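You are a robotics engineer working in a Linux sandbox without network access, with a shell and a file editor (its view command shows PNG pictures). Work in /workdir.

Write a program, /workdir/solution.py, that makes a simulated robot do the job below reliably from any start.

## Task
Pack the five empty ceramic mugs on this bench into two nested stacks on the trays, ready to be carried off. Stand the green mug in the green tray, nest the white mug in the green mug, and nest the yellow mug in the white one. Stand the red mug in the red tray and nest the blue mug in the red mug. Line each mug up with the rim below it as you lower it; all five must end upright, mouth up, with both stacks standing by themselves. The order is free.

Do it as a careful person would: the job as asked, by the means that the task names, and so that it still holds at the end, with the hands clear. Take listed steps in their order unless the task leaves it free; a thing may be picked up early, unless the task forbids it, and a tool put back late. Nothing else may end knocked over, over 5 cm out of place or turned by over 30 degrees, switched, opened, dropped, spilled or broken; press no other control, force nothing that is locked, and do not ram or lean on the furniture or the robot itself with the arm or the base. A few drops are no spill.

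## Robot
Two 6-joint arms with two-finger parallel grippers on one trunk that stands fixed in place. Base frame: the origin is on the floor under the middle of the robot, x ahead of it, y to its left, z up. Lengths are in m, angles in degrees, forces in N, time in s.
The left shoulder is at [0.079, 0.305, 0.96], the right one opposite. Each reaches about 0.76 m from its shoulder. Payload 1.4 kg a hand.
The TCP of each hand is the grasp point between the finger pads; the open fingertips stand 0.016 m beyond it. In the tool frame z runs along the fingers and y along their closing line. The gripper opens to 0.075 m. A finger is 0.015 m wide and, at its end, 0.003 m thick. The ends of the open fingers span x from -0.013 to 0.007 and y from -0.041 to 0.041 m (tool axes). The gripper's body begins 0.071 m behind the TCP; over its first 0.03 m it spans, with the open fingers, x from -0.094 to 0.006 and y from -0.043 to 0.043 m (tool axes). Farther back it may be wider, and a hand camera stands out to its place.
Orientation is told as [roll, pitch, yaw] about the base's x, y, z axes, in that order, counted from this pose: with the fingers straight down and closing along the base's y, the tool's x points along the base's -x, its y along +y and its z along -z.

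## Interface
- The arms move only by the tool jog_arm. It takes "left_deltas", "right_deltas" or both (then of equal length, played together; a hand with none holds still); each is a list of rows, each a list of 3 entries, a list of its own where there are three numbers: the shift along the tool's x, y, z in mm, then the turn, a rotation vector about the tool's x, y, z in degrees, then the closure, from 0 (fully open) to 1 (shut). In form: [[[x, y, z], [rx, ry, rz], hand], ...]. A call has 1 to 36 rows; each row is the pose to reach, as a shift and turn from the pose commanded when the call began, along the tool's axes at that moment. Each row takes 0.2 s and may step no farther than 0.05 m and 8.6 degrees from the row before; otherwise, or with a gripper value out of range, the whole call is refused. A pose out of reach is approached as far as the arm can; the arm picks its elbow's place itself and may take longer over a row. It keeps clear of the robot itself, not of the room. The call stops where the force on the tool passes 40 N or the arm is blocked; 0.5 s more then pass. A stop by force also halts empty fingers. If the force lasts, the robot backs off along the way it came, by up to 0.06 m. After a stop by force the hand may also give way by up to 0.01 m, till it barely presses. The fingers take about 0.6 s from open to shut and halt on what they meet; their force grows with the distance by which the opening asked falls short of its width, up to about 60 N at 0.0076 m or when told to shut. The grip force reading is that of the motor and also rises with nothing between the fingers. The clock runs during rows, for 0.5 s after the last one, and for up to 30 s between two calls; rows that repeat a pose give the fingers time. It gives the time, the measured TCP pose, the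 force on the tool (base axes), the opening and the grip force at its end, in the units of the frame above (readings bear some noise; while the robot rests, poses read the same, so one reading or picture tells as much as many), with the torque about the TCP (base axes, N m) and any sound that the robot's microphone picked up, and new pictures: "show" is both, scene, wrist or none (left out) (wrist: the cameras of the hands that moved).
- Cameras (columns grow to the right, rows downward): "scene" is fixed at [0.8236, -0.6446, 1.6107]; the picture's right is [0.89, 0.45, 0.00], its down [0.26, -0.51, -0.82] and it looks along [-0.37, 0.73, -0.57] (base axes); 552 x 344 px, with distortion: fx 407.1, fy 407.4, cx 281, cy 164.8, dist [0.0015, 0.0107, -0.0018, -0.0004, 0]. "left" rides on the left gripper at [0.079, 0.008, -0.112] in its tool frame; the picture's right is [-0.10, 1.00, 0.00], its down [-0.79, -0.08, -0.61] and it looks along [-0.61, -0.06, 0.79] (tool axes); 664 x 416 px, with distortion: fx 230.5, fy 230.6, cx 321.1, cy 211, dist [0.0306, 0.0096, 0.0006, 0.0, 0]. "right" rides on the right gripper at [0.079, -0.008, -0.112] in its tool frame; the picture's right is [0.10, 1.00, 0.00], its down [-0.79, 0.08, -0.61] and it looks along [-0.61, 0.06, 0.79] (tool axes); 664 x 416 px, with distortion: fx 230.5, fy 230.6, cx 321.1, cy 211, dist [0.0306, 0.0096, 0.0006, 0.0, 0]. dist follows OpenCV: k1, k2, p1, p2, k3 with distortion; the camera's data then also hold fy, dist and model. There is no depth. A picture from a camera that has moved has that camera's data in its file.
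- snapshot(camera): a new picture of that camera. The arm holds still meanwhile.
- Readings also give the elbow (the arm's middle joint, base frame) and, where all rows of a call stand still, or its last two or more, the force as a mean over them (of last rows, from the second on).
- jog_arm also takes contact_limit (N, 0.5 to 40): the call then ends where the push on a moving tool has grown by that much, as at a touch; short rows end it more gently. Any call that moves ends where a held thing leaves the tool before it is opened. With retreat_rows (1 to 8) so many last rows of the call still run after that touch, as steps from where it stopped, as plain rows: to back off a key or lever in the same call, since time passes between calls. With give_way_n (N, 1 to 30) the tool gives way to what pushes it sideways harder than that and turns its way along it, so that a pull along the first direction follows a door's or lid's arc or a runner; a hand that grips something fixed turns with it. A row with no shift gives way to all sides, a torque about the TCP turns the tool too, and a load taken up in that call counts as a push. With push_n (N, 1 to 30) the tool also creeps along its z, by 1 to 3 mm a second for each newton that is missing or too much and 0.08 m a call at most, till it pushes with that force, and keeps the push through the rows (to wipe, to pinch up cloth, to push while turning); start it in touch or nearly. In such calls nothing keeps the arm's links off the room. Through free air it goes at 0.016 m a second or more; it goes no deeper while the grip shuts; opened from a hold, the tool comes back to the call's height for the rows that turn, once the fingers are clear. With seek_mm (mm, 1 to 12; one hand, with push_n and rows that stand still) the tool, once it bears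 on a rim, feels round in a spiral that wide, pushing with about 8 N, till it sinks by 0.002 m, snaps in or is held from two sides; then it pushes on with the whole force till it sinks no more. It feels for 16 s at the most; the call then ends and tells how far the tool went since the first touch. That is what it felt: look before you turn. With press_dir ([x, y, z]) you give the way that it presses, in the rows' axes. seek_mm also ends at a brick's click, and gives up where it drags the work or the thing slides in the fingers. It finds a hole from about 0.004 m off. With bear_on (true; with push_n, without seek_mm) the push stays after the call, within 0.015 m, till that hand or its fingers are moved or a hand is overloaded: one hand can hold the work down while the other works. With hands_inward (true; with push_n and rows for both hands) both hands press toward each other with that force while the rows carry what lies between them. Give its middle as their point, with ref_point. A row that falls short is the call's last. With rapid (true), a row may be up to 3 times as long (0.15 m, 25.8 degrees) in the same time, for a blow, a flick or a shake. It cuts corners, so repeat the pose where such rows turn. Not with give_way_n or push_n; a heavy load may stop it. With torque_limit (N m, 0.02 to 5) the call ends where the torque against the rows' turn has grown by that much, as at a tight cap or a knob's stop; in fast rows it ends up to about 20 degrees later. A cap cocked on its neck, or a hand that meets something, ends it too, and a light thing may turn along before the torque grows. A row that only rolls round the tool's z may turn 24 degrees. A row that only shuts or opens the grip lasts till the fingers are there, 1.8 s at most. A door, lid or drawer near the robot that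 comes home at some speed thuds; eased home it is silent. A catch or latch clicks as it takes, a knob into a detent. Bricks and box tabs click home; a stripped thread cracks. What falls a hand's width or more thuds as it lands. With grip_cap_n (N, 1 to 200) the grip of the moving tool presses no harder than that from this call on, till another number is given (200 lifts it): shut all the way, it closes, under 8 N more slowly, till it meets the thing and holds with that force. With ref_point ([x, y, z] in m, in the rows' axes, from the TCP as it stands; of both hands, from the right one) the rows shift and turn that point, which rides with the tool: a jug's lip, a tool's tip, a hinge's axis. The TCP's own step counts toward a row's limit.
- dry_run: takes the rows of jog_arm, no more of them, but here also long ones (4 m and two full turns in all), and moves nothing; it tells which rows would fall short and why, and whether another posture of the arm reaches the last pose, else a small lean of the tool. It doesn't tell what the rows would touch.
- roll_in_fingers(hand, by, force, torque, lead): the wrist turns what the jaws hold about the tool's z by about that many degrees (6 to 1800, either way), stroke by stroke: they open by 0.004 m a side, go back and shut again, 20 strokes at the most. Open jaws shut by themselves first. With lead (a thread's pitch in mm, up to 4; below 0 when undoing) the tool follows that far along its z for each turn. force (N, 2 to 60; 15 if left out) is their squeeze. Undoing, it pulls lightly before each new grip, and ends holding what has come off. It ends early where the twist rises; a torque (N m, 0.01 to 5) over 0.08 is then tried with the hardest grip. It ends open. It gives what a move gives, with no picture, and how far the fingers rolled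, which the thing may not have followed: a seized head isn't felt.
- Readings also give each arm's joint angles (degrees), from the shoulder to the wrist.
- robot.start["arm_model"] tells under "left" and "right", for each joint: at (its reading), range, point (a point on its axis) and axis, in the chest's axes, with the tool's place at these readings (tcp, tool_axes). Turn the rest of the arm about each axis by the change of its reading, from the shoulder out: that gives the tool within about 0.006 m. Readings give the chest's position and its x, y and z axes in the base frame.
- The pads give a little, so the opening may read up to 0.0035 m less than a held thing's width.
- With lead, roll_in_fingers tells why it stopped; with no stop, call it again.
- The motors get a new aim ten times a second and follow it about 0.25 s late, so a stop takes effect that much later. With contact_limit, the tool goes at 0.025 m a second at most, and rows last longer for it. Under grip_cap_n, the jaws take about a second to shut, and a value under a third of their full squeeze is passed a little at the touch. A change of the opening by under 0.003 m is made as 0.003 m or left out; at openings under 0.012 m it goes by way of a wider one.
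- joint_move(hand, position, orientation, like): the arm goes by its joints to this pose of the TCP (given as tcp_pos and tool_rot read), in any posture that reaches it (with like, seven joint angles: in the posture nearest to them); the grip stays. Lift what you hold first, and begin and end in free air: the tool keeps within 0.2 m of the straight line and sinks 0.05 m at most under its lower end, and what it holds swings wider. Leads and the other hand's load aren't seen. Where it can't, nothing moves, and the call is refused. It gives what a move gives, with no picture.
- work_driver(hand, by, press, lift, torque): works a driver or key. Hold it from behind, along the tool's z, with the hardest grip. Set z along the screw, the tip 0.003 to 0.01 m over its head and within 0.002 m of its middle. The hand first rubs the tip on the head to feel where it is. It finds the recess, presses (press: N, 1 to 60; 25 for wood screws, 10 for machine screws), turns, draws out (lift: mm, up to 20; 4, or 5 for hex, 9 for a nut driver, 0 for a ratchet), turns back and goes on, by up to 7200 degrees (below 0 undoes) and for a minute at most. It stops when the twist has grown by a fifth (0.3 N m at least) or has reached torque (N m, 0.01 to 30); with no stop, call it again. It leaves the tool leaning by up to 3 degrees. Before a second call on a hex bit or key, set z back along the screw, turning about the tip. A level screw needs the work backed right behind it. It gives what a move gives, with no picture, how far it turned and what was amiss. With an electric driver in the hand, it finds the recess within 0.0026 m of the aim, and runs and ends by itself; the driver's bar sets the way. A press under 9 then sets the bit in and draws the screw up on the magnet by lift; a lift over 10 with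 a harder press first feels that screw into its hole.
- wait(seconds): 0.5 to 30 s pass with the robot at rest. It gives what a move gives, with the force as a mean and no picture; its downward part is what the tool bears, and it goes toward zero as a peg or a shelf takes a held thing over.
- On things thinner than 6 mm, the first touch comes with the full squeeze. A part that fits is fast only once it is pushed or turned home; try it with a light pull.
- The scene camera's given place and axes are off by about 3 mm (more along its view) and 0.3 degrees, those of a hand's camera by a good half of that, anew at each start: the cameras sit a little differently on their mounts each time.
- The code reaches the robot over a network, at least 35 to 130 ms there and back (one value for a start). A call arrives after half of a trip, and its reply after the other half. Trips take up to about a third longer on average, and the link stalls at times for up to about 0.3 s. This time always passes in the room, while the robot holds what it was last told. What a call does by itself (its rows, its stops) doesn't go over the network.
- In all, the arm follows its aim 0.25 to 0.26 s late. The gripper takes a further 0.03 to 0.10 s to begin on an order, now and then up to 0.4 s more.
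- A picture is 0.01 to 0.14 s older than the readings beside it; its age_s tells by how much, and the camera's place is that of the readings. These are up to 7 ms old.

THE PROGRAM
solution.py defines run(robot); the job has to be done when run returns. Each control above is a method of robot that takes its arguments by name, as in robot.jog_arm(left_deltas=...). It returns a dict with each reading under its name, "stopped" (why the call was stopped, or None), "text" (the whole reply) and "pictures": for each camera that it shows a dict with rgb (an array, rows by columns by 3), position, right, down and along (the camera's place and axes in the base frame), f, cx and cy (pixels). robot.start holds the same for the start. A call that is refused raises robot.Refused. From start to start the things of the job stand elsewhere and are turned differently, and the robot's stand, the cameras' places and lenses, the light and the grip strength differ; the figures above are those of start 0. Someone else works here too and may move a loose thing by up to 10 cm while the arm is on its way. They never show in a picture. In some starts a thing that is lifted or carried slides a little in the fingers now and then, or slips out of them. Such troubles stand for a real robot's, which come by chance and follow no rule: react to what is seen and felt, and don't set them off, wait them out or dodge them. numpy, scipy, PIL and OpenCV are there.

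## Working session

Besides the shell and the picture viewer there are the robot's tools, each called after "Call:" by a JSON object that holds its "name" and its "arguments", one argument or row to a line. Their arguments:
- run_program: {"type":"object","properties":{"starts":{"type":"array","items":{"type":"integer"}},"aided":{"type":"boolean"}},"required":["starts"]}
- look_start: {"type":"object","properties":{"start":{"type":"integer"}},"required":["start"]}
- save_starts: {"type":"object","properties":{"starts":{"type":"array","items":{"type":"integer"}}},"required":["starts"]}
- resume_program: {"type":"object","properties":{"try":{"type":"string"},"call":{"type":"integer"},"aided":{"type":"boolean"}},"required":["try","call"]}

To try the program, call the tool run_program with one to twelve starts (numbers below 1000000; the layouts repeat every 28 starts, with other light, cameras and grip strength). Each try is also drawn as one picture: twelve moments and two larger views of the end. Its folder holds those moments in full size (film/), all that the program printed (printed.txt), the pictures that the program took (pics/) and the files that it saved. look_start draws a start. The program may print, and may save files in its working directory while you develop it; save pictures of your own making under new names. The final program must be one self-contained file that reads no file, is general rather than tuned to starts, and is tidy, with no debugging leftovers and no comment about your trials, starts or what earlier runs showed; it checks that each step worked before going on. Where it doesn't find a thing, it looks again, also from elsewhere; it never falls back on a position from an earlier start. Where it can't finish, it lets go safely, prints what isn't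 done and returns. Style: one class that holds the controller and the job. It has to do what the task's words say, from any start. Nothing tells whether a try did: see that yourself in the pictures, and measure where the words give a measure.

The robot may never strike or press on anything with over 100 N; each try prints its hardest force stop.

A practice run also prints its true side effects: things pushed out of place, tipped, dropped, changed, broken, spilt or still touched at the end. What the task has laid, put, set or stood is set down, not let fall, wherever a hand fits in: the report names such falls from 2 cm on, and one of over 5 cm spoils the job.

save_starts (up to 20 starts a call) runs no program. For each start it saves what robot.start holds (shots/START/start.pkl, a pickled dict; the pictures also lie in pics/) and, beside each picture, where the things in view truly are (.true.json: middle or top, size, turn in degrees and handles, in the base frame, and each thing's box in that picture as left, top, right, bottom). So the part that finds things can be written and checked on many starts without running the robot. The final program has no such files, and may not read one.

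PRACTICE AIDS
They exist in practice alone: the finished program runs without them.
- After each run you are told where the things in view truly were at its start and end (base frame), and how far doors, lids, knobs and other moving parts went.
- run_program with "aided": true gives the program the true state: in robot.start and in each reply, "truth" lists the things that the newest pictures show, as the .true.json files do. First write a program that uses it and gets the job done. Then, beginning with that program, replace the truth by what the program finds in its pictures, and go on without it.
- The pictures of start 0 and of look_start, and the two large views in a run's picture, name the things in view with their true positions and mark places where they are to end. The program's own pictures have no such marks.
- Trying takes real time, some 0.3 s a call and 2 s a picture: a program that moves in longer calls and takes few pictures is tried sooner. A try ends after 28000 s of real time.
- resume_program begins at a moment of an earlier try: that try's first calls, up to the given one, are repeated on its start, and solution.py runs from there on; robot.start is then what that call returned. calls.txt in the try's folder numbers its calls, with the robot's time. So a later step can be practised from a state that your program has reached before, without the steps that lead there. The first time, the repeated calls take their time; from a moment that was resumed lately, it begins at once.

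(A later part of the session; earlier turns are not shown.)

```bash
cd /workdir; wc -l src/*; cat src/a_geometry.py src/c_packer.py
```

```text
  312 src/a_geometry.py
  356 src/b_vision.py
  461 src/c_packer.py
  310 src/d_look.py
  302 src/e_job.py
 1741 total
"""Packs five mugs into two nested stacks on their trays.

The trays lie beyond the reach of a hand that points down, so each mug is carried by its handle,
with the hand pitched forward; a mug whose handle faces the wrong way is first turned by its rim.
The cameras find the things, measure how far each hand truly is from its readings, and line a
held mug up with the rim below it.

Lengths are in metres, angles in degrees. A pose is a 4 x 4 matrix in the base frame; most helpers
also take whole arrays of them. A mug's pose lies in the middle of its foot, with x to the handle.
"""
from itertools import product, takewhile
from types import SimpleNamespace as Record

import cv2
import numpy as np
from scipy.spatial.transform import Rotation

# The job: each arm builds one stack, bottom first, in the tray of the bottom mug's colour.
STACKS = {'left': ('green', 'white', 'yellow'), 'right': ('red', 'blue')}
MOST_STEPS, MOST_FAILURES = 48, 8  # carries in all, and setbacks with any one mug

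# The things.
BENCH = 0.88
MUG_HEIGHT, RIM_RADIUS, FOOT_RADIUS = 0.095, 0.0392, 0.0373
SEAT_DEPTH = 0.0034
MUG_MIDDLE = np.array([0, 0, MUG_HEIGHT / 2])
MUG_HUB = np.array([0, 0, 0.03])  # a nested mug tips about this point
HANDLE = np.array([(0.047, 0, 0.081), (0.054, 0, 0.082), (0.062, 0, 0.079), (0.069, 0, 0.071),
                   (0.073, 0, 0.060), (0.071, 0, 0.047), (0.066, 0, 0.037), (0.059, 0, 0.027),
                   (0.050, 0, 0.020)])
TRAY_HALF, TRAY_HEIGHT, TRAY_FLOOR, TRAY_WALL = np.array([0.11, 0.08]), 0.03, 0.0035, 0.006
MACHINE_HEIGHT = 0.19
WOOD_HUE = 24
PAINTS = {'red': (0.8, 0.1, 0.08), 'yellow': (0.85, 0.7, 0.05), 'green': (0.15, 0.5, 0.15),
          'blue': (0.15, 0.3, 0.7), 'white': (0.8, 0.76, 0.72)}

# The hand, in the tool's axes. A finger is a wedge with sections (z, least x, thickness).
FINGER = np.array([(0.017, -0.013, 0.003), (-0.012, -0.038, 0.008), (-0.068, -0.094, 0.026)])
PALM = np.array(list(product((-0.094, 0.006), (-0.047, 0.047), (-0.09, -0.068))))
CAMERA = np.array([0.084, 0, -0.118])
FULL_OPENING, OPEN, NARROW = 0.075, 0.042, 0.023
SOFTNESS = np.array([1.7, 1.8, 3.6, 14, 14, 14])  # joints' sag per metre of a mug's lever
FRICTION = np.array([0, 0.9, 0.9, 0.9, 0, 0])  # a lifted joint stays put if eased by so much

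# Heights above the bench: of a carried mug's foot where nothing is in its way, and of the tool.
CARRY_HEIGHT, CRUISE_HEIGHTS = 0.033, np.array([0, 0.12, 0.15, 0.18, 0.22, 0.26, 0.31])
SLIDES = np.array([0.025, 0.05])  # how much lower a mug may hang after a slide in the fingers

X, Y, UP = np.eye(3)
DOWNWARD = np.diag([-1.0, 1.0, -1.0])


# ---------------------------------------------------------------- geometry

def length(vectors):
    return np.linalg.norm(vectors, axis=-1)


def unit(vectors):
    return vectors / (length(vectors)[..., None] + 1e-12)


def ramp(values, zero, one):
    return np.clip((values - zero) / (one - zero), 0, 1)


def wrap(angles):
    return (angles + 180) % 360 - 180


def heading(vectors):
    return np.degrees(np.arctan2(vectors[..., 1], vectors[..., 0]))


def toward(angles):
    angles = np.radians(angles)
    return np.stack([np.cos(angles), np.sin(angles), 0 * angles], -1)


def turn(axis, angles=1.0):
    """Rotation matrices about an axis, by the angles times the axis' length."""
    vectors = np.radians(np.asarray(angles, float)[..., None] * axis)
    size = length(vectors)[..., None, None]
    skew = np.cross(np.eye(3), unit(vectors)[..., None, :])
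    return np.eye(3) + np.sin(size) * skew + (1 - np.cos(size)) * skew @ skew


def turn_vector(matrices):
    return Rotation.from_matrix(matrices).as_rotvec(degrees=True)


def frame(position=np.zeros(3), axes=np.eye(3)):
    position = np.asarray(position, float)
    poses = np.zeros(np.broadcast_shapes(position.shape[:-1], axes.shape[:-2]) + (4, 4))
    poses[..., :3, :3], poses[..., :3, 3], poses[..., 3, 3] = axes, position, 1
    return poses


def upright(position, yaw):
    return frame(position, turn(UP, yaw))


def pitched(position, azimuth, pitch):
    """Tool poses with the closing line level and the fingers pitched from straight down."""
    return frame(position, turn(UP, azimuth) @ turn(-Y, pitch) @ DOWNWARD)


def origin(poses):
    return poses[..., :3, 3]


def yaw_of(poses):
    return heading(poses[..., :3, 0])


def tilt_of(poses):
    return np.degrees(np.arccos(np.clip(poses[..., 2, 2], -1, 1)))


def shifted(poses, shift):
    return frame(shift) @ poses


def to_world(poses, points):
    return points @ np.swapaxes(poses[..., :3, :3], -1, -2) + origin(poses)[..., None, :]


def to_local(pose, points):
    return (points - origin(pose)) @ pose[:3, :3]


def distance(start, goal):
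    """The way and the angle between poses."""
    trace = (start[..., :3, :3] * goal[..., :3, :3]).sum((-1, -2))
    angle = np.degrees(np.arccos(np.clip(trace / 2 - 0.5, -1, 1)))
    return length(origin(goal) - origin(start)), angle


def grid(*ranges):
    """All combinations of the values, as one flat array for each range."""
    return [values.ravel() for values in np.meshgrid(*ranges, indexing='ij')]


def ring(radius, height, angles):
    return radius * toward(np.asarray(angles, float)) + height * UP


def outside(*excess):
    """Signed distance from a box-like solid, given how far a point lies beyond each face pair."""
    return (np.sqrt(sum(np.maximum(e, 0) ** 2 for e in excess))
            + np.minimum(np.maximum.reduce(excess), 0))


def lies(pose):
    return tilt_of(pose) > 65


def end_for_end(pose):
    return pose @ frame(MUG_HEIGHT * UP, turn(X, 180))


def middle_of(poses):
    return to_world(poses, MUG_MIDDLE[None])[..., 0, :]


def seat_in(pose):
    """Where the foot of a mug belongs in the mug that has this pose."""
    return to_world(pose, np.array([[0, 0, MUG_HEIGHT - SEAT_DEPTH]]))[0]


def nested(mug, yaw):
    """A mug's pose in the one below it: a hair toward its handle, or that side would sink in."""
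    return upright(seat_in(mug.below.pose), yaw) @ frame(0.001 * X)


def in_tray(pose, points, margin=0.0):
    return (abs(to_local(pose, points)[..., :2]) < TRAY_HALF - margin).all(-1)


def gap_to_body(pose, points):
    x, y, z = np.moveaxis(to_local(pose, points), -1, 0)
    return outside(np.hypot(x, y) - RIM_RADIUS, abs(z - MUG_HEIGHT / 2) - MUG_HEIGHT / 2)


def gap_to_handle(pose, points):
    x, y, z = np.moveaxis(to_local(pose, points), -1, 0)
    return outside(abs(x - 0.057) - 0.02, abs(y) - 0.007, abs(z - 0.051) - 0.035)


def gap_to_walls(pose, points):
    x, y, z = np.moveaxis(to_local(pose, points), -1, 0)
    across = outside(abs(x) - TRAY_HALF[0], abs(y) - TRAY_HALF[1])
    return outside(abs(across + TRAY_WALL / 2) - TRAY_WALL / 2, z - TRAY_HEIGHT)


MUG_SKIN = np.vstack([ring(RIM_RADIUS, z, np.arange(0, 360, 30)) for z in (0, 0.045, MUG_HEIGHT)]
                     + [(HANDLE - 0.05 * UP) * 1.07 + 0.05 * UP + y * Y for y in (-0.007, 0.007)])
TRAY_CORNERS = np.array(list(product(*zip(-TRAY_HALF, TRAY_HALF), (0, TRAY_HEIGHT))))
SPINS = wrap(np.arange(0, 360, 3.0))
SWERVES = (0, 25, -25)  # how far the hands turn outward for a first, second and third look round


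# ---------------------------------------------------------------- the arms

def make_arm(name, model, chest):
    """Lengths and limits of one arm, from the robot's own model of it."""
    points, angles = np.array(model['point']) + chest, np.array(model['at'])
    tcp, axes = np.array(model['tcp']) + chest, np.array(model['tool_axes'])
    forearm = points[4] - points[3]
    arm = Record(
        name=name, moving=[0, 1, 3, 4, 5, 6], zero=np.array([0, 0, 0, 0, 90, 0]),
        base=np.array([*points[0, :2], points[1, 2]]), offset=length((points[1] - points[0])[:2]),
        upper=length(points[3] - points[1]), fore=length(forearm),
        crank=angles[1] + angles[3] - np.degrees(np.arccos(unit(forearm)[2])),
        link=abs((points[5] - points[4]) @ np.cross(model['axis'][4], model['axis'][5])),
        hand=np.array([(tcp - points[6]) @ axes[0], 0, (tcp - points[5]) @ axes[2]]))
    signs = np.array([-1, 1, 1, 1, -1, -1] if name == 'left' else [1] * 6)
    limits = (np.array(model['range'])[arm.moving] - arm.zero[:, None]) * signs[:, None]
    arm.low, arm.high = limits.min(1), limits.max(1)
    return arm


def linkage(arm, joints):
    """Shoulder, elbow, wrist, the hand's pivot and the tool's pose at these joint angles."""
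    yaw, lean, bend, nod, swing, roll = np.moveaxis(joints, -1, 0)

    def along(angle):
        angle = np.radians(angle)[..., None]
        return np.sin(angle) * toward(yaw) + np.cos(angle) * UP

    shoulder = arm.base + arm.offset * toward(yaw)
    elbow = shoulder + arm.upper * along(lean)
    wrist = elbow + arm.fore * along(lean + bend - arm.crank)
    pivot = wrist + arm.link * along(lean + bend + nod)
    axes = (turn(UP, yaw) @ turn(Y, lean + bend + nod - 180) @ turn(-X, swing) @ DOWNWARD
            @ turn(UP, roll))
    return shoulder, elbow, wrist, pivot, frame(pivot + axes @ arm.hand, axes)


def tool_pose(arm, joints):
    return linkage(arm, joints)[-1]


def solve(arm, poses):
    """Joint angles for tool poses; beyond its reach the arm comes out stretched."""
    axes = poses[..., :3, :3]
    pivot = origin(poses) - axes @ arm.hand - arm.base
    yaw = heading(pivot)
    ahead, aside = ((toward(a)[..., None, :] @ axes)[..., 0, :] for a in (yaw, yaw + 90))
    pitch = np.arctan2(ahead[..., 2], axes[..., 2, 2]) % (2 * np.pi)
    swing = -np.arcsin(np.clip(aside[..., 2], -1, 1))
    roll = np.arctan2(aside[..., 0], aside[..., 1])
    out = length(pivot[..., :2]) - arm.offset - arm.link * np.sin(pitch)
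    rise = pivot[..., 2] - arm.link * np.cos(pitch)
    cosine = (out ** 2 + rise ** 2 - arm.upper ** 2 - arm.fore ** 2) / (2 * arm.upper * arm.fore)
    fold = np.arccos(np.clip(cosine, -1, 1))
    lean = np.arctan2(out, rise) - np.arctan2(arm.fore * np.sin(fold),
                                              arm.upper + arm.fore * np.cos(fold))
    bend = fold + np.radians(arm.crank)
    return np.degrees(np.stack([np.radians(yaw), lean, bend, pitch - lean - bend, swing, roll], -1))


def slack(arm, poses):
    """How many degrees the poses leave to the nearest joint limit or to a stretched elbow."""
    joints = solve(arm, poses)
    return np.minimum(np.minimum(joints - arm.low, arm.high - joints).min(-1) - 4,
                      (joints[..., 2] - arm.crank - 14) / 2)


def sag(arm, joints, centre):
    """How far the joints give under a mug whose centre lies there in the tool's axes."""
    nudged = tool_pose(arm, joints[..., None, :] + 0.01 * np.eye(7, 6))
    heights = to_world(nudged, centre[None])[..., 0, 2]
    return -SOFTNESS * np.degrees(heights[..., :6] - heights[..., 6:]) / 0.01


def finger_corners(opening, sections):
    return np.array([[[(x, side * (opening / 2 + y), z) for x in (back, 0.006) for y in (0, thick)]
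                      for z, back, thick in sections] for side in (-1, 1)])


def rods(arm, joints):
    """The arm, from the shoulder to the hand's camera, as rods: one end, other end, radius."""
    shoulder, elbow, wrist, pivot, pose = linkage(arm, joints)
    side = toward(joints[..., 0] + 90)
    crank = elbow + 0.06 * np.cross(unit(wrist - elbow), side) + 0.015 * unit(wrist - elbow)
    crest = pivot + 0.07 * np.cross(unit(pivot - wrist), side) - 0.012 * unit(pivot - wrist)
    motor, stem, camera = np.moveaxis(
        to_world(pose, np.array([(-0.044, 0, -0.11), (-0.02, 0, -0.125), CAMERA])), -2, 0)
    return [(shoulder, elbow, 0.04), (elbow, crank, 0.04), (crank, wrist, 0.038),
            (wrist, pivot, 0.035), (pivot, crest, 0.038), (pivot, motor, 0.034),
            (stem, camera, 0.007), (camera, camera, 0.017)]


def arm_skin(arm, joints, opening):
    """Balls (centres, radii) that fill the hand and the forearm."""
    heights = np.linspace(FINGER[-1, 0], FINGER[0, 0], 6)
    corners = finger_corners(opening, np.stack(
        [np.interp(heights, FINGER[::-1, 0], column) for column in FINGER[::-1].T], 1))
    middles = (corners[:, :, 1] + corners[:, :, 3]) / 2
    hand = np.vstack([corners.reshape(-1, 3), middles.reshape(-1, 3), PALM])
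    centres, radii = [to_world(tool_pose(arm, joints), hand)], [np.zeros(len(hand))]
    shares = np.linspace(0, 1, 4)[:, None]
    for start, end, radius in rods(arm, joints)[2:]:
        centres.append(start[..., None, :] + shares * (end - start)[..., None, :])
        radii.append(np.full(len(shares), radius))
    return np.concatenate(centres, -2), np.concatenate(radii)


def gap_to_rod(start, end, radius, points):
    share = np.clip((points - start) @ (end - start) / (length(end - start) ** 2 + 1e-9), 0, 1)
    return length(points - start - share[..., None] * (end - start)) - radius
# ---------------------------------------------------------------- grasps and paths

def handle_grasp(pitch):
    """The tool's pose in a mug's axes when it holds the handle."""
    return pitched([0.069, 0, 0.065], 180, pitch)


def rim_grasp(azimuth, side, pitch):
    """The tool's poses in a mug's axes when it pinches the wall at the mug's left or right.
    A flat hand reaches farthest, but has to pinch higher up to clear the near side of the rim."""
    flat = ramp(pitch, 55, 75)[:, None]
    position = 0.037 * toward(azimuth + 90 * side) + 0.088 * UP
    return pitched(position + 0.007 * (flat * UP - (1 - flat) * toward(azimuth)), azimuth, pitch)


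def bar_grasp(pose, flip, pitch):
    """The tool's poses with its tips astride the outer bar of a lying mug's handle."""
    bar = to_world(pose, HANDLE)[4]
    tips = np.array([*bar[:2], max(bar[2] - 0.008, BENCH)])
    return pitched(tips, heading(pose[:3, 2]) + flip, pitch) @ frame([0.003, 0, -FINGER[0, 0]])


def eased(count):
    return (1 - np.cos(np.pi * np.arange(1, count + 1) / count)) / 2


def line(start, goal, step):
    """Poses along a straight line, slow at both ends."""
    way, angle = distance(start, goal)
    shares = eased(2 + int(max(way, angle / 220) / step))
    return frame(origin(start) + shares[:, None] * (origin(goal) - origin(start)),
                 turn(turn_vector(goal[:3, :3] @ start[:3, :3].T), shares) @ start[:3, :3])


def routes(arm, ends, low):
    """Paths between two tool poses that rise, draw back, swing and come in; with a mug in the hand
    they may first go a part of the way at the low height. A path is a row of stations: angle and
    radius from the arm's base, height, and share of the twist. Also gives a function that turns
    stations into poses."""
    outward = origin(ends) - arm.base
    angles, radii, heights = heading(outward), length(outward[:, :2]), origin(ends)[:, 2]
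    axes = turn(UP, -angles) @ ends[:, :3, :3]
    twist = turn_vector(axes[1] @ axes[0].T)

    def poses(stations):
        angle, radius, height, share = np.moveaxis(stations, -1, 0)
        position = arm.base * [1, 1, 0] + radius[..., None] * toward(angle) + height[..., None] * UP
< truncated lines 366-512 >
...t by so much off the wanted angles, to make up for it later."""
        arm.trim, arm.wanted = arm.trim + miss, arm.wanted + miss

    def reach(self, arm, goal):
        """Goes straight to a pose, then makes up what the joints' friction has kept from it."""
        self.slide(arm, goal, 0.012)
        for _ in range(3):
            miss, _ = distance(self.hand(arm), goal)
            if miss > 0.03:
                raise RuntimeError('something holds the hand back')
            if miss < 0.002:
                break
            self.learn(arm, self.joints(arm) - solve(arm, goal))
            self.slide(arm, goal, 0.006)

    def sink(self, arm, goal):
        """Comes down onto a pose with every joint on the same side of its friction each time, so
        that the miss of one descent tells the correction for the next. It goes gently, since a
        jerk turns a mug in the fingers."""
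        joints = solve(arm, goal)
        lead = solve(arm, shifted(goal, 0.015 * UP)) - joints
        sides = np.where(abs(lead) > 0.15, np.sign(lead), [1, 1, 1, 1, -1, 1])
        top = joints + sides * np.maximum(abs(lead), 1.2)
        for _ in range(4):
            start, gain = arm.wanted + arm.bias, 0.65 if abs(arm.trim).max() > 0.1 else 1
            self.play(arm, np.vstack([start + eased(8)[:, None] * (top - start),
                                      top + eased(9)[:, None] * (joints - top)]))
            self.learn(arm, gain * (self.joints(arm) - joints))
            offset = origin(self.hand(arm) @ arm.grip) - origin(goal @ arm.grip)
            if length(offset * [1, 1, 0.2]) < 0.0009:
                break

    def hold_still(self, arm, rows, load=None):
        self.play(arm, np.tile(arm.wanted + arm.bias, (rows, 1)), load)

    def set_fingers(self, arm, opening):
        arm.opening = opening
        self.hold_still(arm, 3)

    def peril(self, arm, poses):
        """The cost of carrying a mug at these poses: it should keep low and away from the edge."""
        x, _, z = np.moveaxis(origin(poses @ arm.grip), -1, 0)
        drop = np.maximum(z - BENCH - CARRY_HEIGHT, 0) * (1 + 2 * ramp(x - self.brink, 0.16, 0))
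        return 17 * drop + 250 * np.maximum(self.brink + 0.02 - x, 0)

    def best_route(self, arm, goal):
        """The best of many paths to a pose: short, clear of things, and safe for a held mug."""
        ends = np.array([self.aim(arm), goal])
        low = BENCH + CARRY_HEIGHT + origin(ends[0])[2] - origin(ends[0] @ arm.grip)[2]
        paths, poses = routes(arm, ends, low)
        ways, turns = distance(poses(paths[:, :-1]), poses(paths[:, 1:]))
        legs = np.maximum(ways, turns / 220)
        costs = 10 * legs.sum(1)
        for share in (0.1, 0.3, 0.5, 0.7, 0.9) if arm.held else ():
            stations = paths[:, :-1] + share * np.diff(paths, axis=1)
            costs += 2 * (legs * self.peril(arm, poses(stations))).sum(1)
        least, best = min(0.02, self.room(arm, ends).min()), Record(cost=np.inf)
        for index in np.argsort(costs):
            if costs[index] > best.cost:
                break
            route = make_route(paths[index], legs[index], poses)
            if slack(arm, route.track).min() < min(0, slack(arm, ends).min()) - 0.5:
                continue
            room = self.room(arm, route.track)
            route.cost = (costs[index] + 400 * (least - min(room.min(), least))
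                          + 10 * np.maximum(0.035 - room, 0).sum())
            if room.min() > min(least, 0.01) - 0.003 and route.cost < best.cost:
                best = route
        if not np.isfinite(best.cost):
            raise RuntimeError('there is no free path')
        return best

    def travel(self, arm, goal, wary=False):
        """Goes to a pose, and tells whether it went all the way. If wary, it halts short of
        anything that the held mug would meet if it had slid down in the fingers."""
        route = self.best_route(arm, goal)
        marks = route.marks
        if wary:
            skins = to_world(route.track @ arm.grip, MUG_SKIN) - SLIDES[:, None, None, None] * UP
            meets = self.gaps(skins, ['bench', arm.held.name]).min((0, 2)) < 0.008
            halts = route.spots[:-1][meets[1:] & ~meets[:-1]]
            marks = np.minimum(marks, min(halts[halts > 0.02], default=np.inf))
        step = 0.012 if arm.held else 0.026
        spots = [start + leg * eased(2 + int(leg / step))
                 for start, leg in zip(marks, np.diff(marks)) if leg > 1e-4]
        arm.trim = np.zeros(6)
        self.play(arm, solve(arm, route.along(np.concatenate([[0], *spots]))))
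        return marks[-1] == route.marks[-1]

    # ------------------------------------------------------------ room

    def gaps(self, points, ignore=()):
        """How far the points are from the furniture, the trays and the mugs."""
        x, y, z = np.moveaxis(points, -1, 0)
        gaps = [outside(self.machine[0] - x, self.machine[1] - y, z - BENCH - MACHINE_HEIGHT)]
        if 'bench' not in ignore:
            gaps += [outside(self.front - x, z - BENCH), outside(x - 0.19, z - 0.9)]
        gaps += [gap_to_walls(tray.pose, points) for tray in self.trays.values()
                 if tray.pose is not None]
        for mug in self.mugs.values():
            if mug.name not in ignore and mug.pose is not None:
                gaps += [gap_to_body(mug.pose, points), gap_to_handle(mug.pose, points)]
        return np.minimum.reduce(gaps)

    def mug_room(self, mug, poses):
        """The room round a mug at these poses, leaving out what it would stand on."""
        ignore = ['bench', mug.name]
        if mug.level and origin(poses)[..., 2].min() > BENCH + MUG_HEIGHT / 2:
            ignore.append(mug.below.name)
        return self.gaps(to_world(poses, MUG_SKIN), ignore).min(-1)

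    def room(self, arm, poses, ignore=()):
        """The room round an arm, and round what it holds unless that is ignored, at these poses."""
        laden = arm.held and arm.held.name not in ignore
        centres, radii = arm_skin(arm, solve(arm, poses), self.width(arm) if laden else OPEN)
        if laden:
            ignore = [*ignore, arm.held.name]
            centres = np.concatenate([centres, to_world(poses @ arm.grip, MUG_SKIN)], -2)
            radii = np.r_[radii, np.zeros(len(MUG_SKIN))]
        room = (self.gaps(centres, ignore) - radii).min(-1)
        for rod in rods(self.other(arm), self.joints(self.other(arm))):
            gaps = gap_to_rod(*rod, centres[..., ::3, :]) - radii[::3]
            room = np.minimum(room, gaps.min(-1) - 0.03)
        camera = to_world(poses, CAMERA[None])[..., 0, :]
        return np.minimum(room, length((camera - arm.base)[..., :2]) - 0.11)

    def effort(self, arm, poses, ignore=(), rise=0.02):
        """The cost of working at these tool poses and a little above; infinite if impossible."""
        spare = np.minimum(slack(arm, poses), slack(arm, shifted(poses, rise * UP)))
        swing = abs(solve(arm, poses)[..., 4])
        able = spare > 0
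        costs = np.where(able, 0.08 * np.maximum(10 - spare, 0) ** 2 + (swing / 40) ** 2, np.inf)
        if able.any():
            costs[able] += crowding(self.room(arm, poses[able], ignore))
        return costs

    def doorways(self, arm, mug, poses, by_handle, axis=UP):
        """For each grasp, the best pose to come from or to draw back to, and its cost."""
        back = -unit(poses[..., :3, 2] * [1, 1, 0])
        ways = [0.02 * back + 0.045 * UP, 0.045 * back + 0.005 * UP]
        doors = np.array([shifted(poses, way) for way in (ways if by_handle else [0.047 * axis])])
        costs = self.effort(arm, doors, [mug.name], 0)
        return doors[costs.argmin(0), np.arange(len(poses))], costs.min(0)

    def grasp_costs(self, arm, mug, poses, by_handle, axis=UP):
        costs = self.effort(arm, poses, [mug.name], 0.035 if by_handle else 0.03)
        able = np.isfinite(costs)
        if able.any():
            costs[able] += self.doorways(arm, mug, poses[able], by_handle, axis)[1] / 2
        return costs

    # ------------------------------------------------------------ planning

    def tray_spots(self, mug):
        """Spots in the tray, and their costs: near its middle, but within reach for the top mug."""
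        x, y = grid(np.arange(-0.056, 0.057, 0.007), np.arange(-0.021, 0.022, 0.007))
        spots = to_world(mug.below.pose, np.stack([x, y, np.full_like(x, TRAY_FLOOR)], 1))
        top = (len(STACKS[mug.arm.name]) - 1) * (MUG_HEIGHT - SEAT_DEPTH) + 0.035
        pitches = np.arange(60, 89.0)
        tops = upright(spots + top * UP, heading(mug.arm.base - spots))[:, None]
        needed = np.where(slack(mug.arm, tops @ handle_grasp(pitches)) > 4, pitches, 150).min(1)
        return spots, 100 * np.hypot(x, y) + 0.6 * (needed - 60)

    def plan_placing(self, mug, grasps):
        """For each grasp, the best pose of the mug in its place, and the cost."""
        arm = mug.arm
        if mug.level:
            spots, costs = seat_in(mug.below.pose)[None], np.zeros(1)
        else:
            spots, costs = self.tray_spots(mug)
        index, swerve = grid(np.arange(len(spots)), np.arange(-48, 49, 6))
        targets = upright(spots[index], heading(arm.base - spots[index]) + swerve)
        costs = costs[index] + crowding(self.mug_room(mug, targets) + 0.002) / 3
        results = []
        for grasp in grasps:
            rough = np.where(slack(arm, shifted(targets @ grasp, 0.035 * UP)) > 0, costs, np.inf)
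            few = np.argsort(rough + (swerve / 40) ** 2)[:60]
            few = np.union1d(few, np.argsort(rough)[:60])
            totals = rough[few] + self.grasp_costs(arm, mug, targets[few] @ grasp, True)
            results.append((targets[few[totals.argmin()]], totals.min()))
        return [np.array(column) for column in zip(*results)]

    def bench_costs(self, mug, goals):
        """The cost of standing a mug at these poses on the bench, outside the trays."""
        spots = origin(goals)
        costs = crowding(self.mug_room(mug, goals) - 0.005) + 15 * length(spots - origin(mug.pose))
        for tray in self.trays.values():
            costs[in_tray(tray.pose, spots)] = np.inf
        return np.where(spots[:, 0] > self.brink, costs, np.inf)

    def plan_turn(self, arm, mug, grasps, later):
        """A rim grasp, and a pose on the bench at which the mug offers its handle to its arm."""
        spots = np.vstack([origin(mug.pose) * [1, 1, 0] + BENCH * UP,
                           self.spots[length(self.spots - origin(mug.pose)) < 0.3]])
        index, swerve = grid(np.arange(len(spots)), np.arange(-180, 180, 15))
        goals = upright(spots[index], heading(mug.arm.base - spots[index]) + swerve)
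        costs = self.bench_costs(mug, goals)
        afterwards = 60 + abs(swerve) / 4 + 60 * length(spots[index] - mug.arm.base)
        offered = np.isfinite(costs) & (abs(swerve) <= 60)
        for choice in np.argsort(later)[:2]:
            direct = self.grasp_costs(mug.arm, mug, goals[offered] @ grasps[choice], True)
            direct += later[choice] - later.min()
            afterwards[offered] = np.minimum(afterwards[offered], direct)
        costs = costs + afterwards
        goals, costs = goals[np.isfinite(costs)], costs[np.isfinite(costs)]

        azimuth, side, pitch = grid(np.arange(-180, 180, 10), (-1, 1), np.arange(15, 76, 10))
        beside_handle = abs(wrap(azimuth + 90 * side)) >= 40
        pinches = rim_grasp(azimuth, side, pitch)[beside_handle]
        picking = (self.grasp_costs(arm, mug, mug.pose @ pinches, False, mug.pose[:3, 2])
                   + (((pitch - 28) / 15) ** 2 + 2 * np.maximum(pitch - 55, 0))[beside_handle])
        pinches, picking = pinches[np.isfinite(picking)], picking[np.isfinite(picking)]
        if not len(pinches) or not len(goals):
            return None
        poses = goals[:, None] @ pinches
        totals = np.where(slack(arm, poses) > 2, costs[:, None] + picking, np.inf)
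        totals += (solve(arm, poses)[..., 4] / 40) ** 2
        goal, pinch = np.unravel_index(np.argsort(totals, None)[:400], totals.shape)
        totals = totals[goal, pinch] + self.grasp_costs(arm, mug, poses[goal, pinch], False)
        best = totals.argmin()
        if not np.isfinite(totals[best]):
            return None
        return Record(arm=arm, grasp=pinches[pinch[best]], goal=goals[goal[best]], by_handle=False)

    def plan(self, mug):
        """A mug's next carry: by the handle to its place if that is easy, or else a turn."""
        pitches = np.arange(45, 86, 5)
        grasps = handle_grasp(pitches)
        goals, later = self.plan_placing(mug, grasps)
        later = later + ((pitches - 57) / 8) ** 2
        if not np.isfinite(later).any():
            raise RuntimeError('its place cannot be reached')
        totals = later + self.grasp_costs(mug.arm, mug, mug.pose @ grasps, True)
        best = totals.argmin()
        if totals[best] > later.min() + 22 + 20 * mug.turns:
            for arm in (mug.arm, self.other(mug.arm)):
                plan = self.plan_turn(arm, mug, grasps, later)
                if plan:
                    return plan
        if not np.isfinite(totals[best]):
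            return None
        return Record(arm=mug.arm, grasp=grasps[best], goal=goals[best], by_handle=True)

    def plan_swivel(self, arm, mug):
        """A grasp on a lying mug's handle, and a turn on the bench that brings its mouth round."""
        middle = upright(middle_of(mug.pose), heading(mug.pose[:3, 2]))
        goals = scatter(middle, (0.071, 0.071), 0.035, np.arange(-120, 121, 20))
        away = origin(goals) - mug.arm.base
        costs = (np.maximum(115 - abs(wrap(yaw_of(goals) - heading(away))), 0) / 2
                 + 100 * np.maximum(length(away[:, :2]) - 0.5, 0) + 30 * distance(middle, goals)[0])
        costs[origin(goals)[:, 0] < min(self.brink + 0.03, origin(middle)[0])] = np.inf
        flip, pitch = grid((0, 180), np.arange(0, 51, 10))
        pinches, least = bar_grasp(mug.pose, flip, pitch), self.mug_room(mug, mug.pose[None])[0]
        best = Record(cost=np.inf)
        for goal, cost in sorted(zip(goals, costs), key=lambda pair: pair[1]):
            if cost >= best.cost:
                break
            moves = line(middle, goal, 0.04) @ np.linalg.inv(middle)
            room = self.mug_room(mug, moves @ mug.pose).min()
            if room > min(least, 0.008) - 0.003:
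                poses = shifted(moves[:, None] @ pinches, 0.024 * UP)
                totals = (cost + self.effort(arm, poses, [mug.name], 0.05).max(0)
                          + ((pitch - 18) / 12) ** 2 + 400 * max(0.02 - room, 0))
                if totals.min() < best.cost:
                    best = Record(cost=totals.min(), arm=arm, flip=flip[totals.argmin()],
                                  pitch=pitch[totals.argmin()], middle=middle, goal=goal)
        return best
```

```bash
cd /workdir; sed -n 1,160p src/c_packer.py
```

```text
# ---------------------------------------------------------------- grasps and paths

def handle_grasp(pitch):
    """The tool's pose in a mug's axes when it holds the handle."""
    return pitched([0.069, 0, 0.065], 180, pitch)


def rim_grasp(azimuth, side, pitch):
    """The tool's poses in a mug's axes when it pinches the wall at the mug's left or right.
    A flat hand reaches farthest, but has to pinch higher up to clear the near side of the rim."""
    flat = ramp(pitch, 55, 75)[:, None]
    position = 0.037 * toward(azimuth + 90 * side) + 0.088 * UP
    return pitched(position + 0.007 * (flat * UP - (1 - flat) * toward(azimuth)), azimuth, pitch)


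def bar_grasp(pose, flip, pitch):
    """The tool's poses with its tips astride the outer bar of a lying mug's handle."""
    bar = to_world(pose, HANDLE)[4]
    tips = np.array([*bar[:2], max(bar[2] - 0.008, BENCH)])
    return pitched(tips, heading(pose[:3, 2]) + flip, pitch) @ frame([0.003, 0, -FINGER[0, 0]])


def eased(count):
    return (1 - np.cos(np.pi * np.arange(1, count + 1) / count)) / 2


def line(start, goal, step):
    """Poses along a straight line, slow at both ends."""
    way, angle = distance(start, goal)
    shares = eased(2 + int(max(way, angle / 220) / step))
    return frame(origin(start) + shares[:, None] * (origin(goal) - origin(start)),
                 turn(turn_vector(goal[:3, :3] @ start[:3, :3].T), shares) @ start[:3, :3])


def routes(arm, ends, low):
    """Paths between two tool poses that rise, draw back, swing and come in; with a mug in the hand
    they may first go a part of the way at the low height. A path is a row of stations: angle and
    radius from the arm's base, height, and share of the twist. Also gives a function that turns
    stations into poses."""
    outward = origin(ends) - arm.base
    angles, radii, heights = heading(outward), length(outward[:, :2]), origin(ends)[:, 2]
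    axes = turn(UP, -angles) @ ends[:, :3, :3]
    twist = turn_vector(axes[1] @ axes[0].T)

    def poses(stations):
        angle, radius, height, share = np.moveaxis(stations, -1, 0)
        position = arm.base * [1, 1, 0] + radius[..., None] * toward(angle) + height[..., None] * UP
        return frame(position, turn(UP, angle) @ turn(twist, share) @ axes[0])

    first, last = zip(angles, radii, heights, (0, 1))
    vias = [(np.interp(swing, (0, 1), angles), np.interp(stretch, (0, 1), radii),
             max(low, heights[0]), (swing + stretch) / 2)
            for swing, stretch in product((0, 0.25, 0.5, 0.75), repeat=2) if arm.held]
    paths = set()
    for via, height, rise, early in product([first] + vias[1:], BENCH + CRUISE_HEIGHTS, (0, 1),
                                            (0,) if arm.held else (0, 0.5)):
        angle, radius, level, share = via
        top = np.maximum([level, heights[1]], max(height, rise * max(level, heights[1])))
        for limit in (1, 0.5, 0.43, 0.36) if via is first else (1,):
            paths.add((first, via, (angle, radius, top[0] if rise else level, share),
                       (angle, min(radius, limit), top[0], share + early),
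                       (angles[1], min(radii[1], limit), top[1], 1 - early),
                       (angles[1], radii[1], top[1] if rise else heights[1], 1), last))
    return np.array(sorted(paths)), poses


def make_route(path, legs, poses):
    """A path by its length: the marks of its stations, its poses anywhere, and a close track."""
    marks = np.r_[0, np.cumsum(legs + 1e-9)]

    def along(spots):
        return poses(np.stack([np.interp(spots, marks, row) for row in path.T], 1))

    spots = np.linspace(0, marks[-1], 3 + int(marks[-1] / 0.012))
    return Record(marks=marks, along=along, spots=spots, track=along(spots))


def crowding(room):
    """The cost of having only so much room; too little is ruled out."""
    return np.where(room > 0.007, 3e4 * np.maximum(0.028 - room, 0) ** 2, np.inf)


# ---------------------------------------------------------------- the controller and the job

class MugPacker:
    """Looks, plans and moves both arms till the stacks stand. A step that fails raises a
    RuntimeError; the job then puts down what it holds, looks again and tries anew."""

    def __init__(self, robot):
        self.robot, self.readings = robot, dict(robot.start)
        self.setbacks = (RuntimeError, ValueError, robot.Refused)
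        self.arms, self.mugs, self.trays = {}, {}, {}
        for name, colours in STACKS.items():
            arm = make_arm(name, robot.start['arm_model'][name], robot.start['chest position'])
            arm.bias = np.zeros(6)  # true joint angles less their readings
            arm.held, arm.grip, arm.by_handle = None, np.eye(4), False  # grip: mug in tool's axes
            arm.opening, arm.load = OPEN, 0.0  # load: the share of a mug's weight that it bears
            self.arms[name] = arm
            self.adopt_reading(arm)
            arm.doubt, arm.seen_at = leeway(0.012, 0.012, 3, 3), arm.command
            below = self.trays[colours[0]] = Record(
                name=colours[0] + ' tray', colour=colours[0], is_mug=False, probes=tray_probes,
                outline=tray_outline, hub=np.zeros(3), pose=None)
            for level, colour in enumerate(colours):
                below = self.mugs[colour] = Record(
                    name=colour + ' mug', colour=colour, is_mug=True, probes=mug_probes,
                    outline=mug_outline, hub=MUG_HUB, pose=None, arm=arm, below=below, level=level,
                    placed=False, fallen=False, turns=0, failures=0, votes=0.0)
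        # The white mug is sought last, when the pale insides of the others are known.
        self.things = [*self.trays.values(), *(self.mugs[colour] for colour in PAINTS)]
        self.scene_pose = None
        self.front, self.brink, self.machine, self.spots = 1.0, 0.0, np.ones(2), None

    # ------------------------------------------------------------ moving

    def other(self, arm):
        return self.arms['left' if arm.name == 'right' else 'right']

    def reading(self, arm):
        angles = Rotation.from_euler('xyz', self.readings[arm.name + '_tool_rot'], degrees=True)
        return frame(self.readings[arm.name + '_tcp_pos'], angles.as_matrix() @ DOWNWARD)

    def joints(self, arm):
        return solve(arm, self.reading(arm)) + arm.bias

    def hand(self, arm):
        return tool_pose(arm, self.joints(arm))

    def aim(self, arm):
        return tool_pose(arm, arm.wanted + arm.bias)

    def width(self, arm):
        return self.readings[arm.name + '_gripper_width']

    def grips(self, arm):
        return arm.held is not None and self.width(arm) > 0.002

    def droop(self, arm, joints):
        return sag(arm, joints, to_world(arm.grip, MUG_MIDDLE[None] + 0.004 * X)[0])

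    def adopt_reading(self, arm):
        """Takes the measured pose as the wanted one."""
        arm.wanted, arm.trim = solve(arm, self.reading(arm)), np.zeros(6)
        arm.command = arm.wanted - arm.load * self.droop(arm, arm.wanted)

    def regain(self, arm):
        """Commands a known pose after a stop, since rows count from the commanded one."""
        self.adopt_reading(arm)
        pose = tool_pose(arm, arm.command)
        angles = Rotation.from_matrix(pose[:3, :3] @ DOWNWARD).as_euler('xyz', degrees=True)
        self.readings.update(self.robot.joint_move(
            hand=arm.name, position=origin(pose).tolist(), orientation=angles.tolist(),
            like=self.readings[arm.name + '_joint angles']))

    def jog(self, arm, commands):
        steps = np.linalg.inv(tool_pose(arm, arm.command)) @ tool_pose(arm, np.array(commands))
        deltas = [[(1000 * origin(step)).tolist(), turn_vector(step[:3, :3]).tolist(),
                   1 - arm.opening / FULL_OPENING] for step in steps]
        reply = self.robot.jog_arm(**{arm.name + '_deltas': deltas})
        self.readings.update(reply)
```

```bash
cd /workdir; cat src/e_job.py
```

```text
    # ------------------------------------------------------------ handling

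    def rest(self, arm):
        if distance(self.aim(arm), self.outlook(arm))[0] > 0.04:
            self.travel(arm, self.outlook(arm))

    def tool_for(self, arm, pose, height=0.0):
        """The tool's pose that brings the held mug to a pose, or that high above it."""
        return shifted(pose, height * UP) @ np.linalg.inv(arm.grip)

    def doorway(self, arm, mug, grasp, by_handle):
        doors, _ = self.doorways(arm, mug, grasp[None], by_handle, mug.pose[:3, 2])
        return doors[0]

    def draw_back(self, arm, mug, by_handle):
        self.set_fingers(arm, OPEN)
        arm.held = None
        self.slide(arm, self.doorway(arm, mug, self.aim(arm), by_handle), 0.01)

    def approach(self, mug):
        """Brings the open fingers round the mug, following it if it is moved; gives the plan."""
        for _ in range(5):
            plan = self.plan(mug)
            if not plan:
                raise RuntimeError('there is no room to take it')
            arm, expected = plan.arm, mug.pose
            self.rest(self.other(arm))
            self.travel(arm, self.doorway(arm, mug, expected @ plan.grasp, plan.by_handle))
            self.look(mug, arm)
            way, angle = distance(expected, mug.pose)
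            expected = mug.pose
            cost = self.effort(arm, (expected @ plan.grasp)[None], [mug.name])[0]
            if way > 0.012 or angle > 12 or not np.isfinite(cost):
                continue
            self.reach(arm, expected @ plan.grasp)
            self.look(mug, arm)
            way, angle = distance(self.hand(arm), mug.pose @ plan.grasp)
            if way < 0.012 and angle < 15:
                if way > 0.004:
                    self.reach(arm, mug.pose @ plan.grasp)
                return plan
            self.draw_back(arm, mug, plan.by_handle)
        raise RuntimeError('the hand does not get to it')

    def lift(self, arm, height):
        poses = line(self.aim(arm), shifted(self.aim(arm), height * UP), 0.006)
        self.play(arm, solve(arm, poses), 1.0)

    def pick(self, mug, plan):
        arm = plan.arm
        self.set_fingers(arm, 0.0)
        least, most = (0.009, 0.017) if plan.by_handle else (0.002, 0.011)
        if not least < self.width(arm) < most:
            self.draw_back(arm, mug, plan.by_handle)
            raise RuntimeError('the fingers did not close on it')
        arm.held, arm.by_handle, mug.placed = mug, plan.by_handle, False
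        arm.grip = np.linalg.inv(self.hand(arm)) @ mug.pose
        self.lift(arm, 0.025)
        self.look(mug, arm)

    def lower(self, arm, depth):
        """Lowers the held mug that far, then stops bearing it, so that it comes to rest."""
        self.slide(arm, shifted(self.aim(arm), -depth * UP), 0.004)
        self.hold_still(arm, 7, 0.0)

    def let_go(self, arm):
        mug = arm.held
        self.draw_back(arm, mug, arm.by_handle)
        mug.leeway, mug.votes = self.freedom(mug, 0.005), 0.5 * np.exp(-0.5 * (SPINS / 20) ** 2)
        mug.fallen = False
        return mug

    def set_down(self, arm, goal):
        self.reach(arm, self.tool_for(arm, goal, 0.008))
        self.lower(arm, origin(self.hand(arm) @ arm.grip)[2] - origin(goal)[2] + 0.004)
        foot = np.minimum(origin(goal), [np.inf, np.inf, BENCH + TRAY_FLOOR])
        arm.held.pose = upright(foot, yaw_of(goal))
        self.look(self.let_go(arm), arm)

    def put_aside(self, arm):
        """Stands a held mug on a free spot of the bench, as upright as the hand can bring it."""
        mug = arm.held
        spots = np.vstack([origin(mug.pose) * [1, 1, 0] + BENCH * UP, self.spots])
        index, yaw, lean = grid(np.arange(len(spots)), np.arange(0, 360, 20), np.arange(-28, 29, 7))
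        feet = spots[index] + FOOT_RADIUS * np.sin(np.radians(abs(lean)))[:, None] * UP
        goals = upright(feet, yaw) @ frame(axes=turn(arm.grip[1, :3], lean))
        able = slack(arm, self.tool_for(arm, goals)) > 0
        goals, lean = goals[able], lean[able]
        swerve = wrap(yaw_of(goals) - heading(mug.arm.base - origin(goals)))
        costs = self.bench_costs(mug, goals) + (lean / 4) ** 2 + np.minimum(abs(swerve) / 15, 4)
        goals, costs = goals[np.isfinite(costs)], costs[np.isfinite(costs)]
        costs += self.grasp_costs(arm, mug, self.tool_for(arm, goals), arm.by_handle)
        if not np.isfinite(costs).any():
            raise RuntimeError('there is no free spot for it')
        self.travel(arm, self.tool_for(arm, goals[costs.argmin()], 0.025))
        self.set_down(arm, goals[costs.argmin()])

    def swivel(self, mug):
        """Turns a lying mug round on the bench, so that a hand can get at its rim."""
        plans = [self.plan_swivel(arm, mug) for arm in self.arms.values()]
        plan = min(plans, key=lambda plan: plan.cost)
        if not np.isfinite(plan.cost):
            raise RuntimeError('it lies where no hand can turn it')
        arm = plan.arm
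        self.rest(self.other(arm))
        self.travel(arm, shifted(bar_grasp(mug.pose, plan.flip, plan.pitch), 0.09 * UP))
        self.set_fingers(arm, NARROW)
        for height in (0.045, 0.022, 0.008):
            self.look(mug, arm)
            goal = shifted(bar_grasp(mug.pose, plan.flip, plan.pitch), height * UP)
            if length((origin(goal) - origin(self.aim(arm)))[:2]) > 0.025 or not lies(mug.pose):
                raise RuntimeError('it is not where it was')
            self.reach(arm, goal)
        self.slide(arm, shifted(goal, -0.009 * UP), 0.004)
        self.set_fingers(arm, 0.0)
        held = 0.005 < self.width(arm) < 0.018
        if held:
            moves = line(plan.middle, plan.goal, 0.012) @ np.linalg.inv(plan.middle)
            self.slide(arm, shifted(self.aim(arm), 0.003 * UP))
            self.play(arm, solve(arm, moves @ self.aim(arm)))
            mug.pose, mug.leeway = moves[-1] @ mug.pose, self.freedom(mug, 0.008)
        self.set_fingers(arm, NARROW)
        self.slide(arm, shifted(self.aim(arm), 0.09 * UP))
        self.set_fingers(arm, OPEN)
        if not held:
            raise RuntimeError('the fingers did not close on its handle')
        self.look(mug, arm)

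    def carry(self, arm, find_goal, height):
        """Brings the held mug above its goal, anew if it slides or the goal is moved on the way."""
        goal = find_goal()
        for leg in range(7):
            arrived = self.travel(arm, self.tool_for(arm, goal, height), wary=leg < 3)
            self.look(arm.held, arm)
            goal = find_goal()
            miss = origin(arm.held.pose) - origin(goal) - height * UP
            if (arrived and length(miss[:2]) < 0.02 and abs(miss[2]) < 0.028
                    and tilt_of(arm.held.pose) < 8):
                return goal
        raise RuntimeError('it does not hold still in the fingers')

    def bench_goal(self, arm, goal):
        effort = self.effort(arm, self.tool_for(arm, goal[None]), [arm.held.name])
        if not np.isfinite(effort + crowding(self.mug_room(arm.held, goal[None])))[0]:
            raise RuntimeError('it cannot be set down as planned')
        return goal

    def place_goal(self, arm):
        below = arm.held.below
        if not (self.in_place(below) if below.is_mug else shows(below, 0.2)):
            raise RuntimeError(f'the {below.name} has left its place')
        goals, costs = self.plan_placing(arm.held, np.linalg.inv(arm.grip)[None])
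        if not np.isfinite(costs[0]):
            raise RuntimeError('it cannot be brought to its place as it is held')
        return goals[0]

    def fits(self, mug, beside, above, lean):
        """Whether a mug is within so much of its seat and of standing upright."""
        miss = origin(mug.pose) - origin(nested(mug, yaw_of(mug.pose)))
        return length(miss[:2]) < beside and -0.02 < miss[2] < above and tilt_of(mug.pose) < lean

    def in_place(self, mug):
        if mug.pose is None:
            return False
        if mug.level:
            return mug.below.placed and self.fits(mug, 0.007, 0.006, 6.5)
        return self.stands(mug) and in_tray(mug.below.pose, origin(mug.pose), FOOT_RADIUS)

    def line_up(self, arm, yaw):
        """Hovers the held mug just above the rim below it; tells whether it came to be centred."""
        mug = arm.held
        for gap in [0.018] + 5 * [0.006]:
            self.sink(arm, self.tool_for(arm, nested(mug, yaw), SEAT_DEPTH + gap))
            self.look(mug, arm, self.other(arm))
            if not self.in_place(mug.below) or not self.fits(mug, 0.02, 0.04, 8):
                return False
            if self.fits(mug, 0.0012, SEAT_DEPTH + 0.011, 2):
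                break
        return self.fits(mug, 0.003, SEAT_DEPTH + 0.013, 4)

    def nest(self, arm):
        """Lowers the held mug into the one below, and lets go once it is seen to sit in it."""
        mug, arms = arm.held, (arm, self.other(arm))
        for attempt in range(4):
            goal = self.carry(arm, lambda: self.place_goal(arm), 0.03)
            if not attempt:
                self.watch(self.other(arm), mug)
                self.look(mug, *arms)
            if self.line_up(arm, yaw_of(goal)):
                # Its weight does the last bit, since pressing on the handle would tip it.
                self.lower(arm, (origin(mug.pose) - seat_in(mug.below.pose))[2] - 0.001)
                self.look(mug, *arms)
                if self.fits(mug, 0.0028 + attempt / 5000, (2 * mug.level + attempt - 1) / 1000, 4):
                    self.look(self.let_go(arm), *arms)
                    return
            self.lift(arm, 0.025)
            self.look(mug, *arms)
        raise RuntimeError('it does not sink into the mug below')

    def settle(self, mug):
        """Notes a mug as placed if it is, and then takes its height from its seat."""
        if not self.in_place(mug) or tilt_of(mug.pose) > 4 + mug.failures / 2:
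            raise RuntimeError('it has not stayed upright in its place')
        mug.placed = True
        if mug.level:
            mug.pose = shifted(mug.pose, (seat_in(mug.below.pose) - origin(mug.pose)) * UP)

    # ------------------------------------------------------------ the job

    def advance(self, mug):
        """Carries a mug once: into its place, to where it offers its handle, or out of the way."""
        if lies(mug.pose) and not self.plan(mug):
            self.swivel(mug)
        plan = self.approach(mug)
        arm = plan.arm
        self.pick(mug, plan)
        if not plan.by_handle:
            self.set_down(arm, self.carry(arm, lambda: self.bench_goal(arm, plan.goal), 0.025))
            mug.turns += 1
        elif not mug.level:
            self.set_down(arm, self.carry(arm, lambda: self.place_goal(arm), 0.045))
            self.settle(mug)
        elif mug.below.placed:
            self.nest(arm)
            self.settle(mug)
        else:
            self.put_aside(arm)

    def empty_hand(self, arm):
        """Frees a hand after a setback. If no spot can be reached, the mug goes straight down."""
        mug = arm.held
        for _ in range(3):
            if self.grips(arm):
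                try:
                    self.lift(arm, 0.02)
                    self.look(mug, arm)
                    self.put_aside(arm)
                except self.setbacks as setback:
                    print(f'Setback in putting the {mug.name} aside: {setback}')
        if self.grips(arm):
            depths = np.arange(0, 0.4, 0.002)
            skins = to_world(shifted(self.hand(arm) @ arm.grip, -depths[:, None] * UP), MUG_SKIN)
            self.lower(arm, depths[(self.gaps(skins, [mug.name]).min(-1) < 0).argmax()] + 0.002)
            self.let_go(arm)
        elif arm.held:
            # It has slipped out. The hand keeps clear of where it is likely to have landed.
            last = self.hand(arm) @ arm.grip
            mug.pose = upright(origin(last) * [1, 1, 0] + BENCH * UP, yaw_of(last))
            self.draw_back(arm, mug, False)
            self.rest(arm)
            mug.pose, mug.fallen = None, True
        elif arm.opening != OPEN:
            self.set_fingers(arm, OPEN)

    def next_mug(self):
        """The lowest mug of a stack that is not in its place, or one that has to come off it first.
        Of the two stacks, the one that has failed less comes first."""
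        due = []
        for name in ('right', 'left'):
            mugs = [self.mugs[colour] for colour in STACKS[name] if not self.mugs[colour].placed]
            mugs = list(takewhile(lambda mug: mug.pose is not None, mugs))
            while len(mugs) > 1 and self.fits(mugs[1], 0.04, 0.04, 90):
                mugs.pop(0)
            if mugs and mugs[0].failures < MOST_FAILURES:
                due.append(mugs[0])
        return min(due, key=lambda mug: mug.failures, default=None)

    def pack(self):
        """Works till a look with both hands clear shows nothing more that can be done."""
        went_well = True
        for step in range(MOST_STEPS + 1):
            mug = None
            try:
                if not went_well or not self.next_mug() or step == MOST_STEPS:
                    for arm in self.arms.values():
                        self.empty_hand(arm)
                    self.review()
                mug = self.next_mug()
                if not mug or step == MOST_STEPS:
                    return
                self.advance(mug)
                went_well = True
            except self.setbacks as setback:
                print(f'Setback with the {mug.name if mug else "hands"}: {setback}')
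                went_well = False
                if mug:
                    mug.failures += 1

    def run(self):
        try:
            self.survey()
        except self.setbacks as setback:
            print('Nothing is done:', setback)
            return
        self.pack()
        undone = [mug.name for mug in self.mugs.values() if not mug.placed]
        print('Not in place: ' + ', '.join(undone) if undone else 'Both stacks stand.')


def run(robot):
    MugPacker(robot).run()
```

```bash
cd /workdir; ls runs/045_start162 runs/045_start162/film; tail -15 runs/045_start162/calls.txt | cut -c1-300; cat runs/045_start162/printed.txt; for s in 147 150 156; do cat runs/045_start$s/exp.txt; done
```

```text
runs/045_start162:
calls.txt
exp.txt
film
film.png
log.txt
looks.pkl
pics
printed.txt
solution.py

runs/045_start162/film:
00_0s.png
01_55s.png
02_88s.png
03_125s.png
04_170s.png
05_228s.png
06_278s.png
07_328s.png
08_370s.png
09_413s.png
10_446s.png
11_498s.png
201 451.7 s jog_arm
202 455.6 s jog_arm
203 455.6 s snapshot
204 455.8 s snapshot
205 455.9 s snapshot
206 471.2 s jog_arm
207 473.4 s jog_arm
208 473.4 s snapshot
209 473.5 s snapshot
210 473.7 s snapshot
211 493.9 s jog_arm
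212 497.1 s jog_arm
213 497.2 s snapshot
214 497.3 s snapshot
215 497.5 s snapshot
Setback with the blue mug: it is not where it was
Not in place: green mug, white mug, yellow mug, red mug, blue mug
75 miss [ 1.6 -0.6  0.2] w7.0 held True tilt 5.4
65 miss [ 1.4  3.6 -0.2] w8.0 held True tilt 1.3
75 miss [ 2.5 -1.  -0.3] w7.0 held True tilt 1.8
75 miss [0.2 1.3 0.7] w7.0 held True tilt 1.0
65 miss [ 1.7 -1.8 -0.7] w7.7 held True tilt 1.5
75 miss [-0.7 -0.9  2. ] w6.1 held True tilt 0.7
75 miss [0.5 0.5 2.7] w6.4 held True tilt 0.7
65 miss [ 1.3 -0.7 -0.4] w7.4 held True tilt 1.0
75 miss [ 1.6 -1.8 -0.5] w7.4 held True tilt 1.5
75 miss [ 1.2 -1.  -1.6] w7.0 held True tilt 3.0
65 miss [ 0.9 -0.4 -2.4] w8.4 held True tilt 2.8
75 miss [-0.1  2.6 -0.9] w7.3 held True tilt 1.8
75 miss [-2.3 -0.7 -0.4] w7.3 held True tilt 2.0
65 miss [-0.1  0.4 -0.1] w7.7 held True tilt 0.8
75 miss [ 0.3 -0.2 -0.1] w6.4 held True tilt 3.2
75 miss [0.2 0.5 0.4] w6.4 held True tilt 3.9
65 miss [ 1.9  1.4 -0.2] w8.1 held True tilt 2.7
75 miss [-2.1  0.   0.4] w7.0 held True tilt 3.1
75 miss [ 0.  -0.3  0.9] w7.2 held True tilt 1.4
65 miss [ 1.7 -0.8  0. ] w7.9 held True tilt 2.2
75 miss [ 0.6  0.4 -0.9] w8.3 held True tilt 1.4
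75 miss [ 0.3  0.1 -1. ] w7.6 held True tilt 1.5
65 miss [ 1.3  0.5 -2.3] w8.3 held True tilt 1.7
75 miss [ 1.  -0.1 -0.5] w7.9 held True tilt 1.4
75 miss [-0.6 -0.6  2.6] w6.5 held True tilt 1.2
65 miss [ 1.5  2.5 -0.8] w8.3 held True tilt 2.0
75 miss [ 0.  -0.7 -0.9] w7.6 held True tilt 1.4
```

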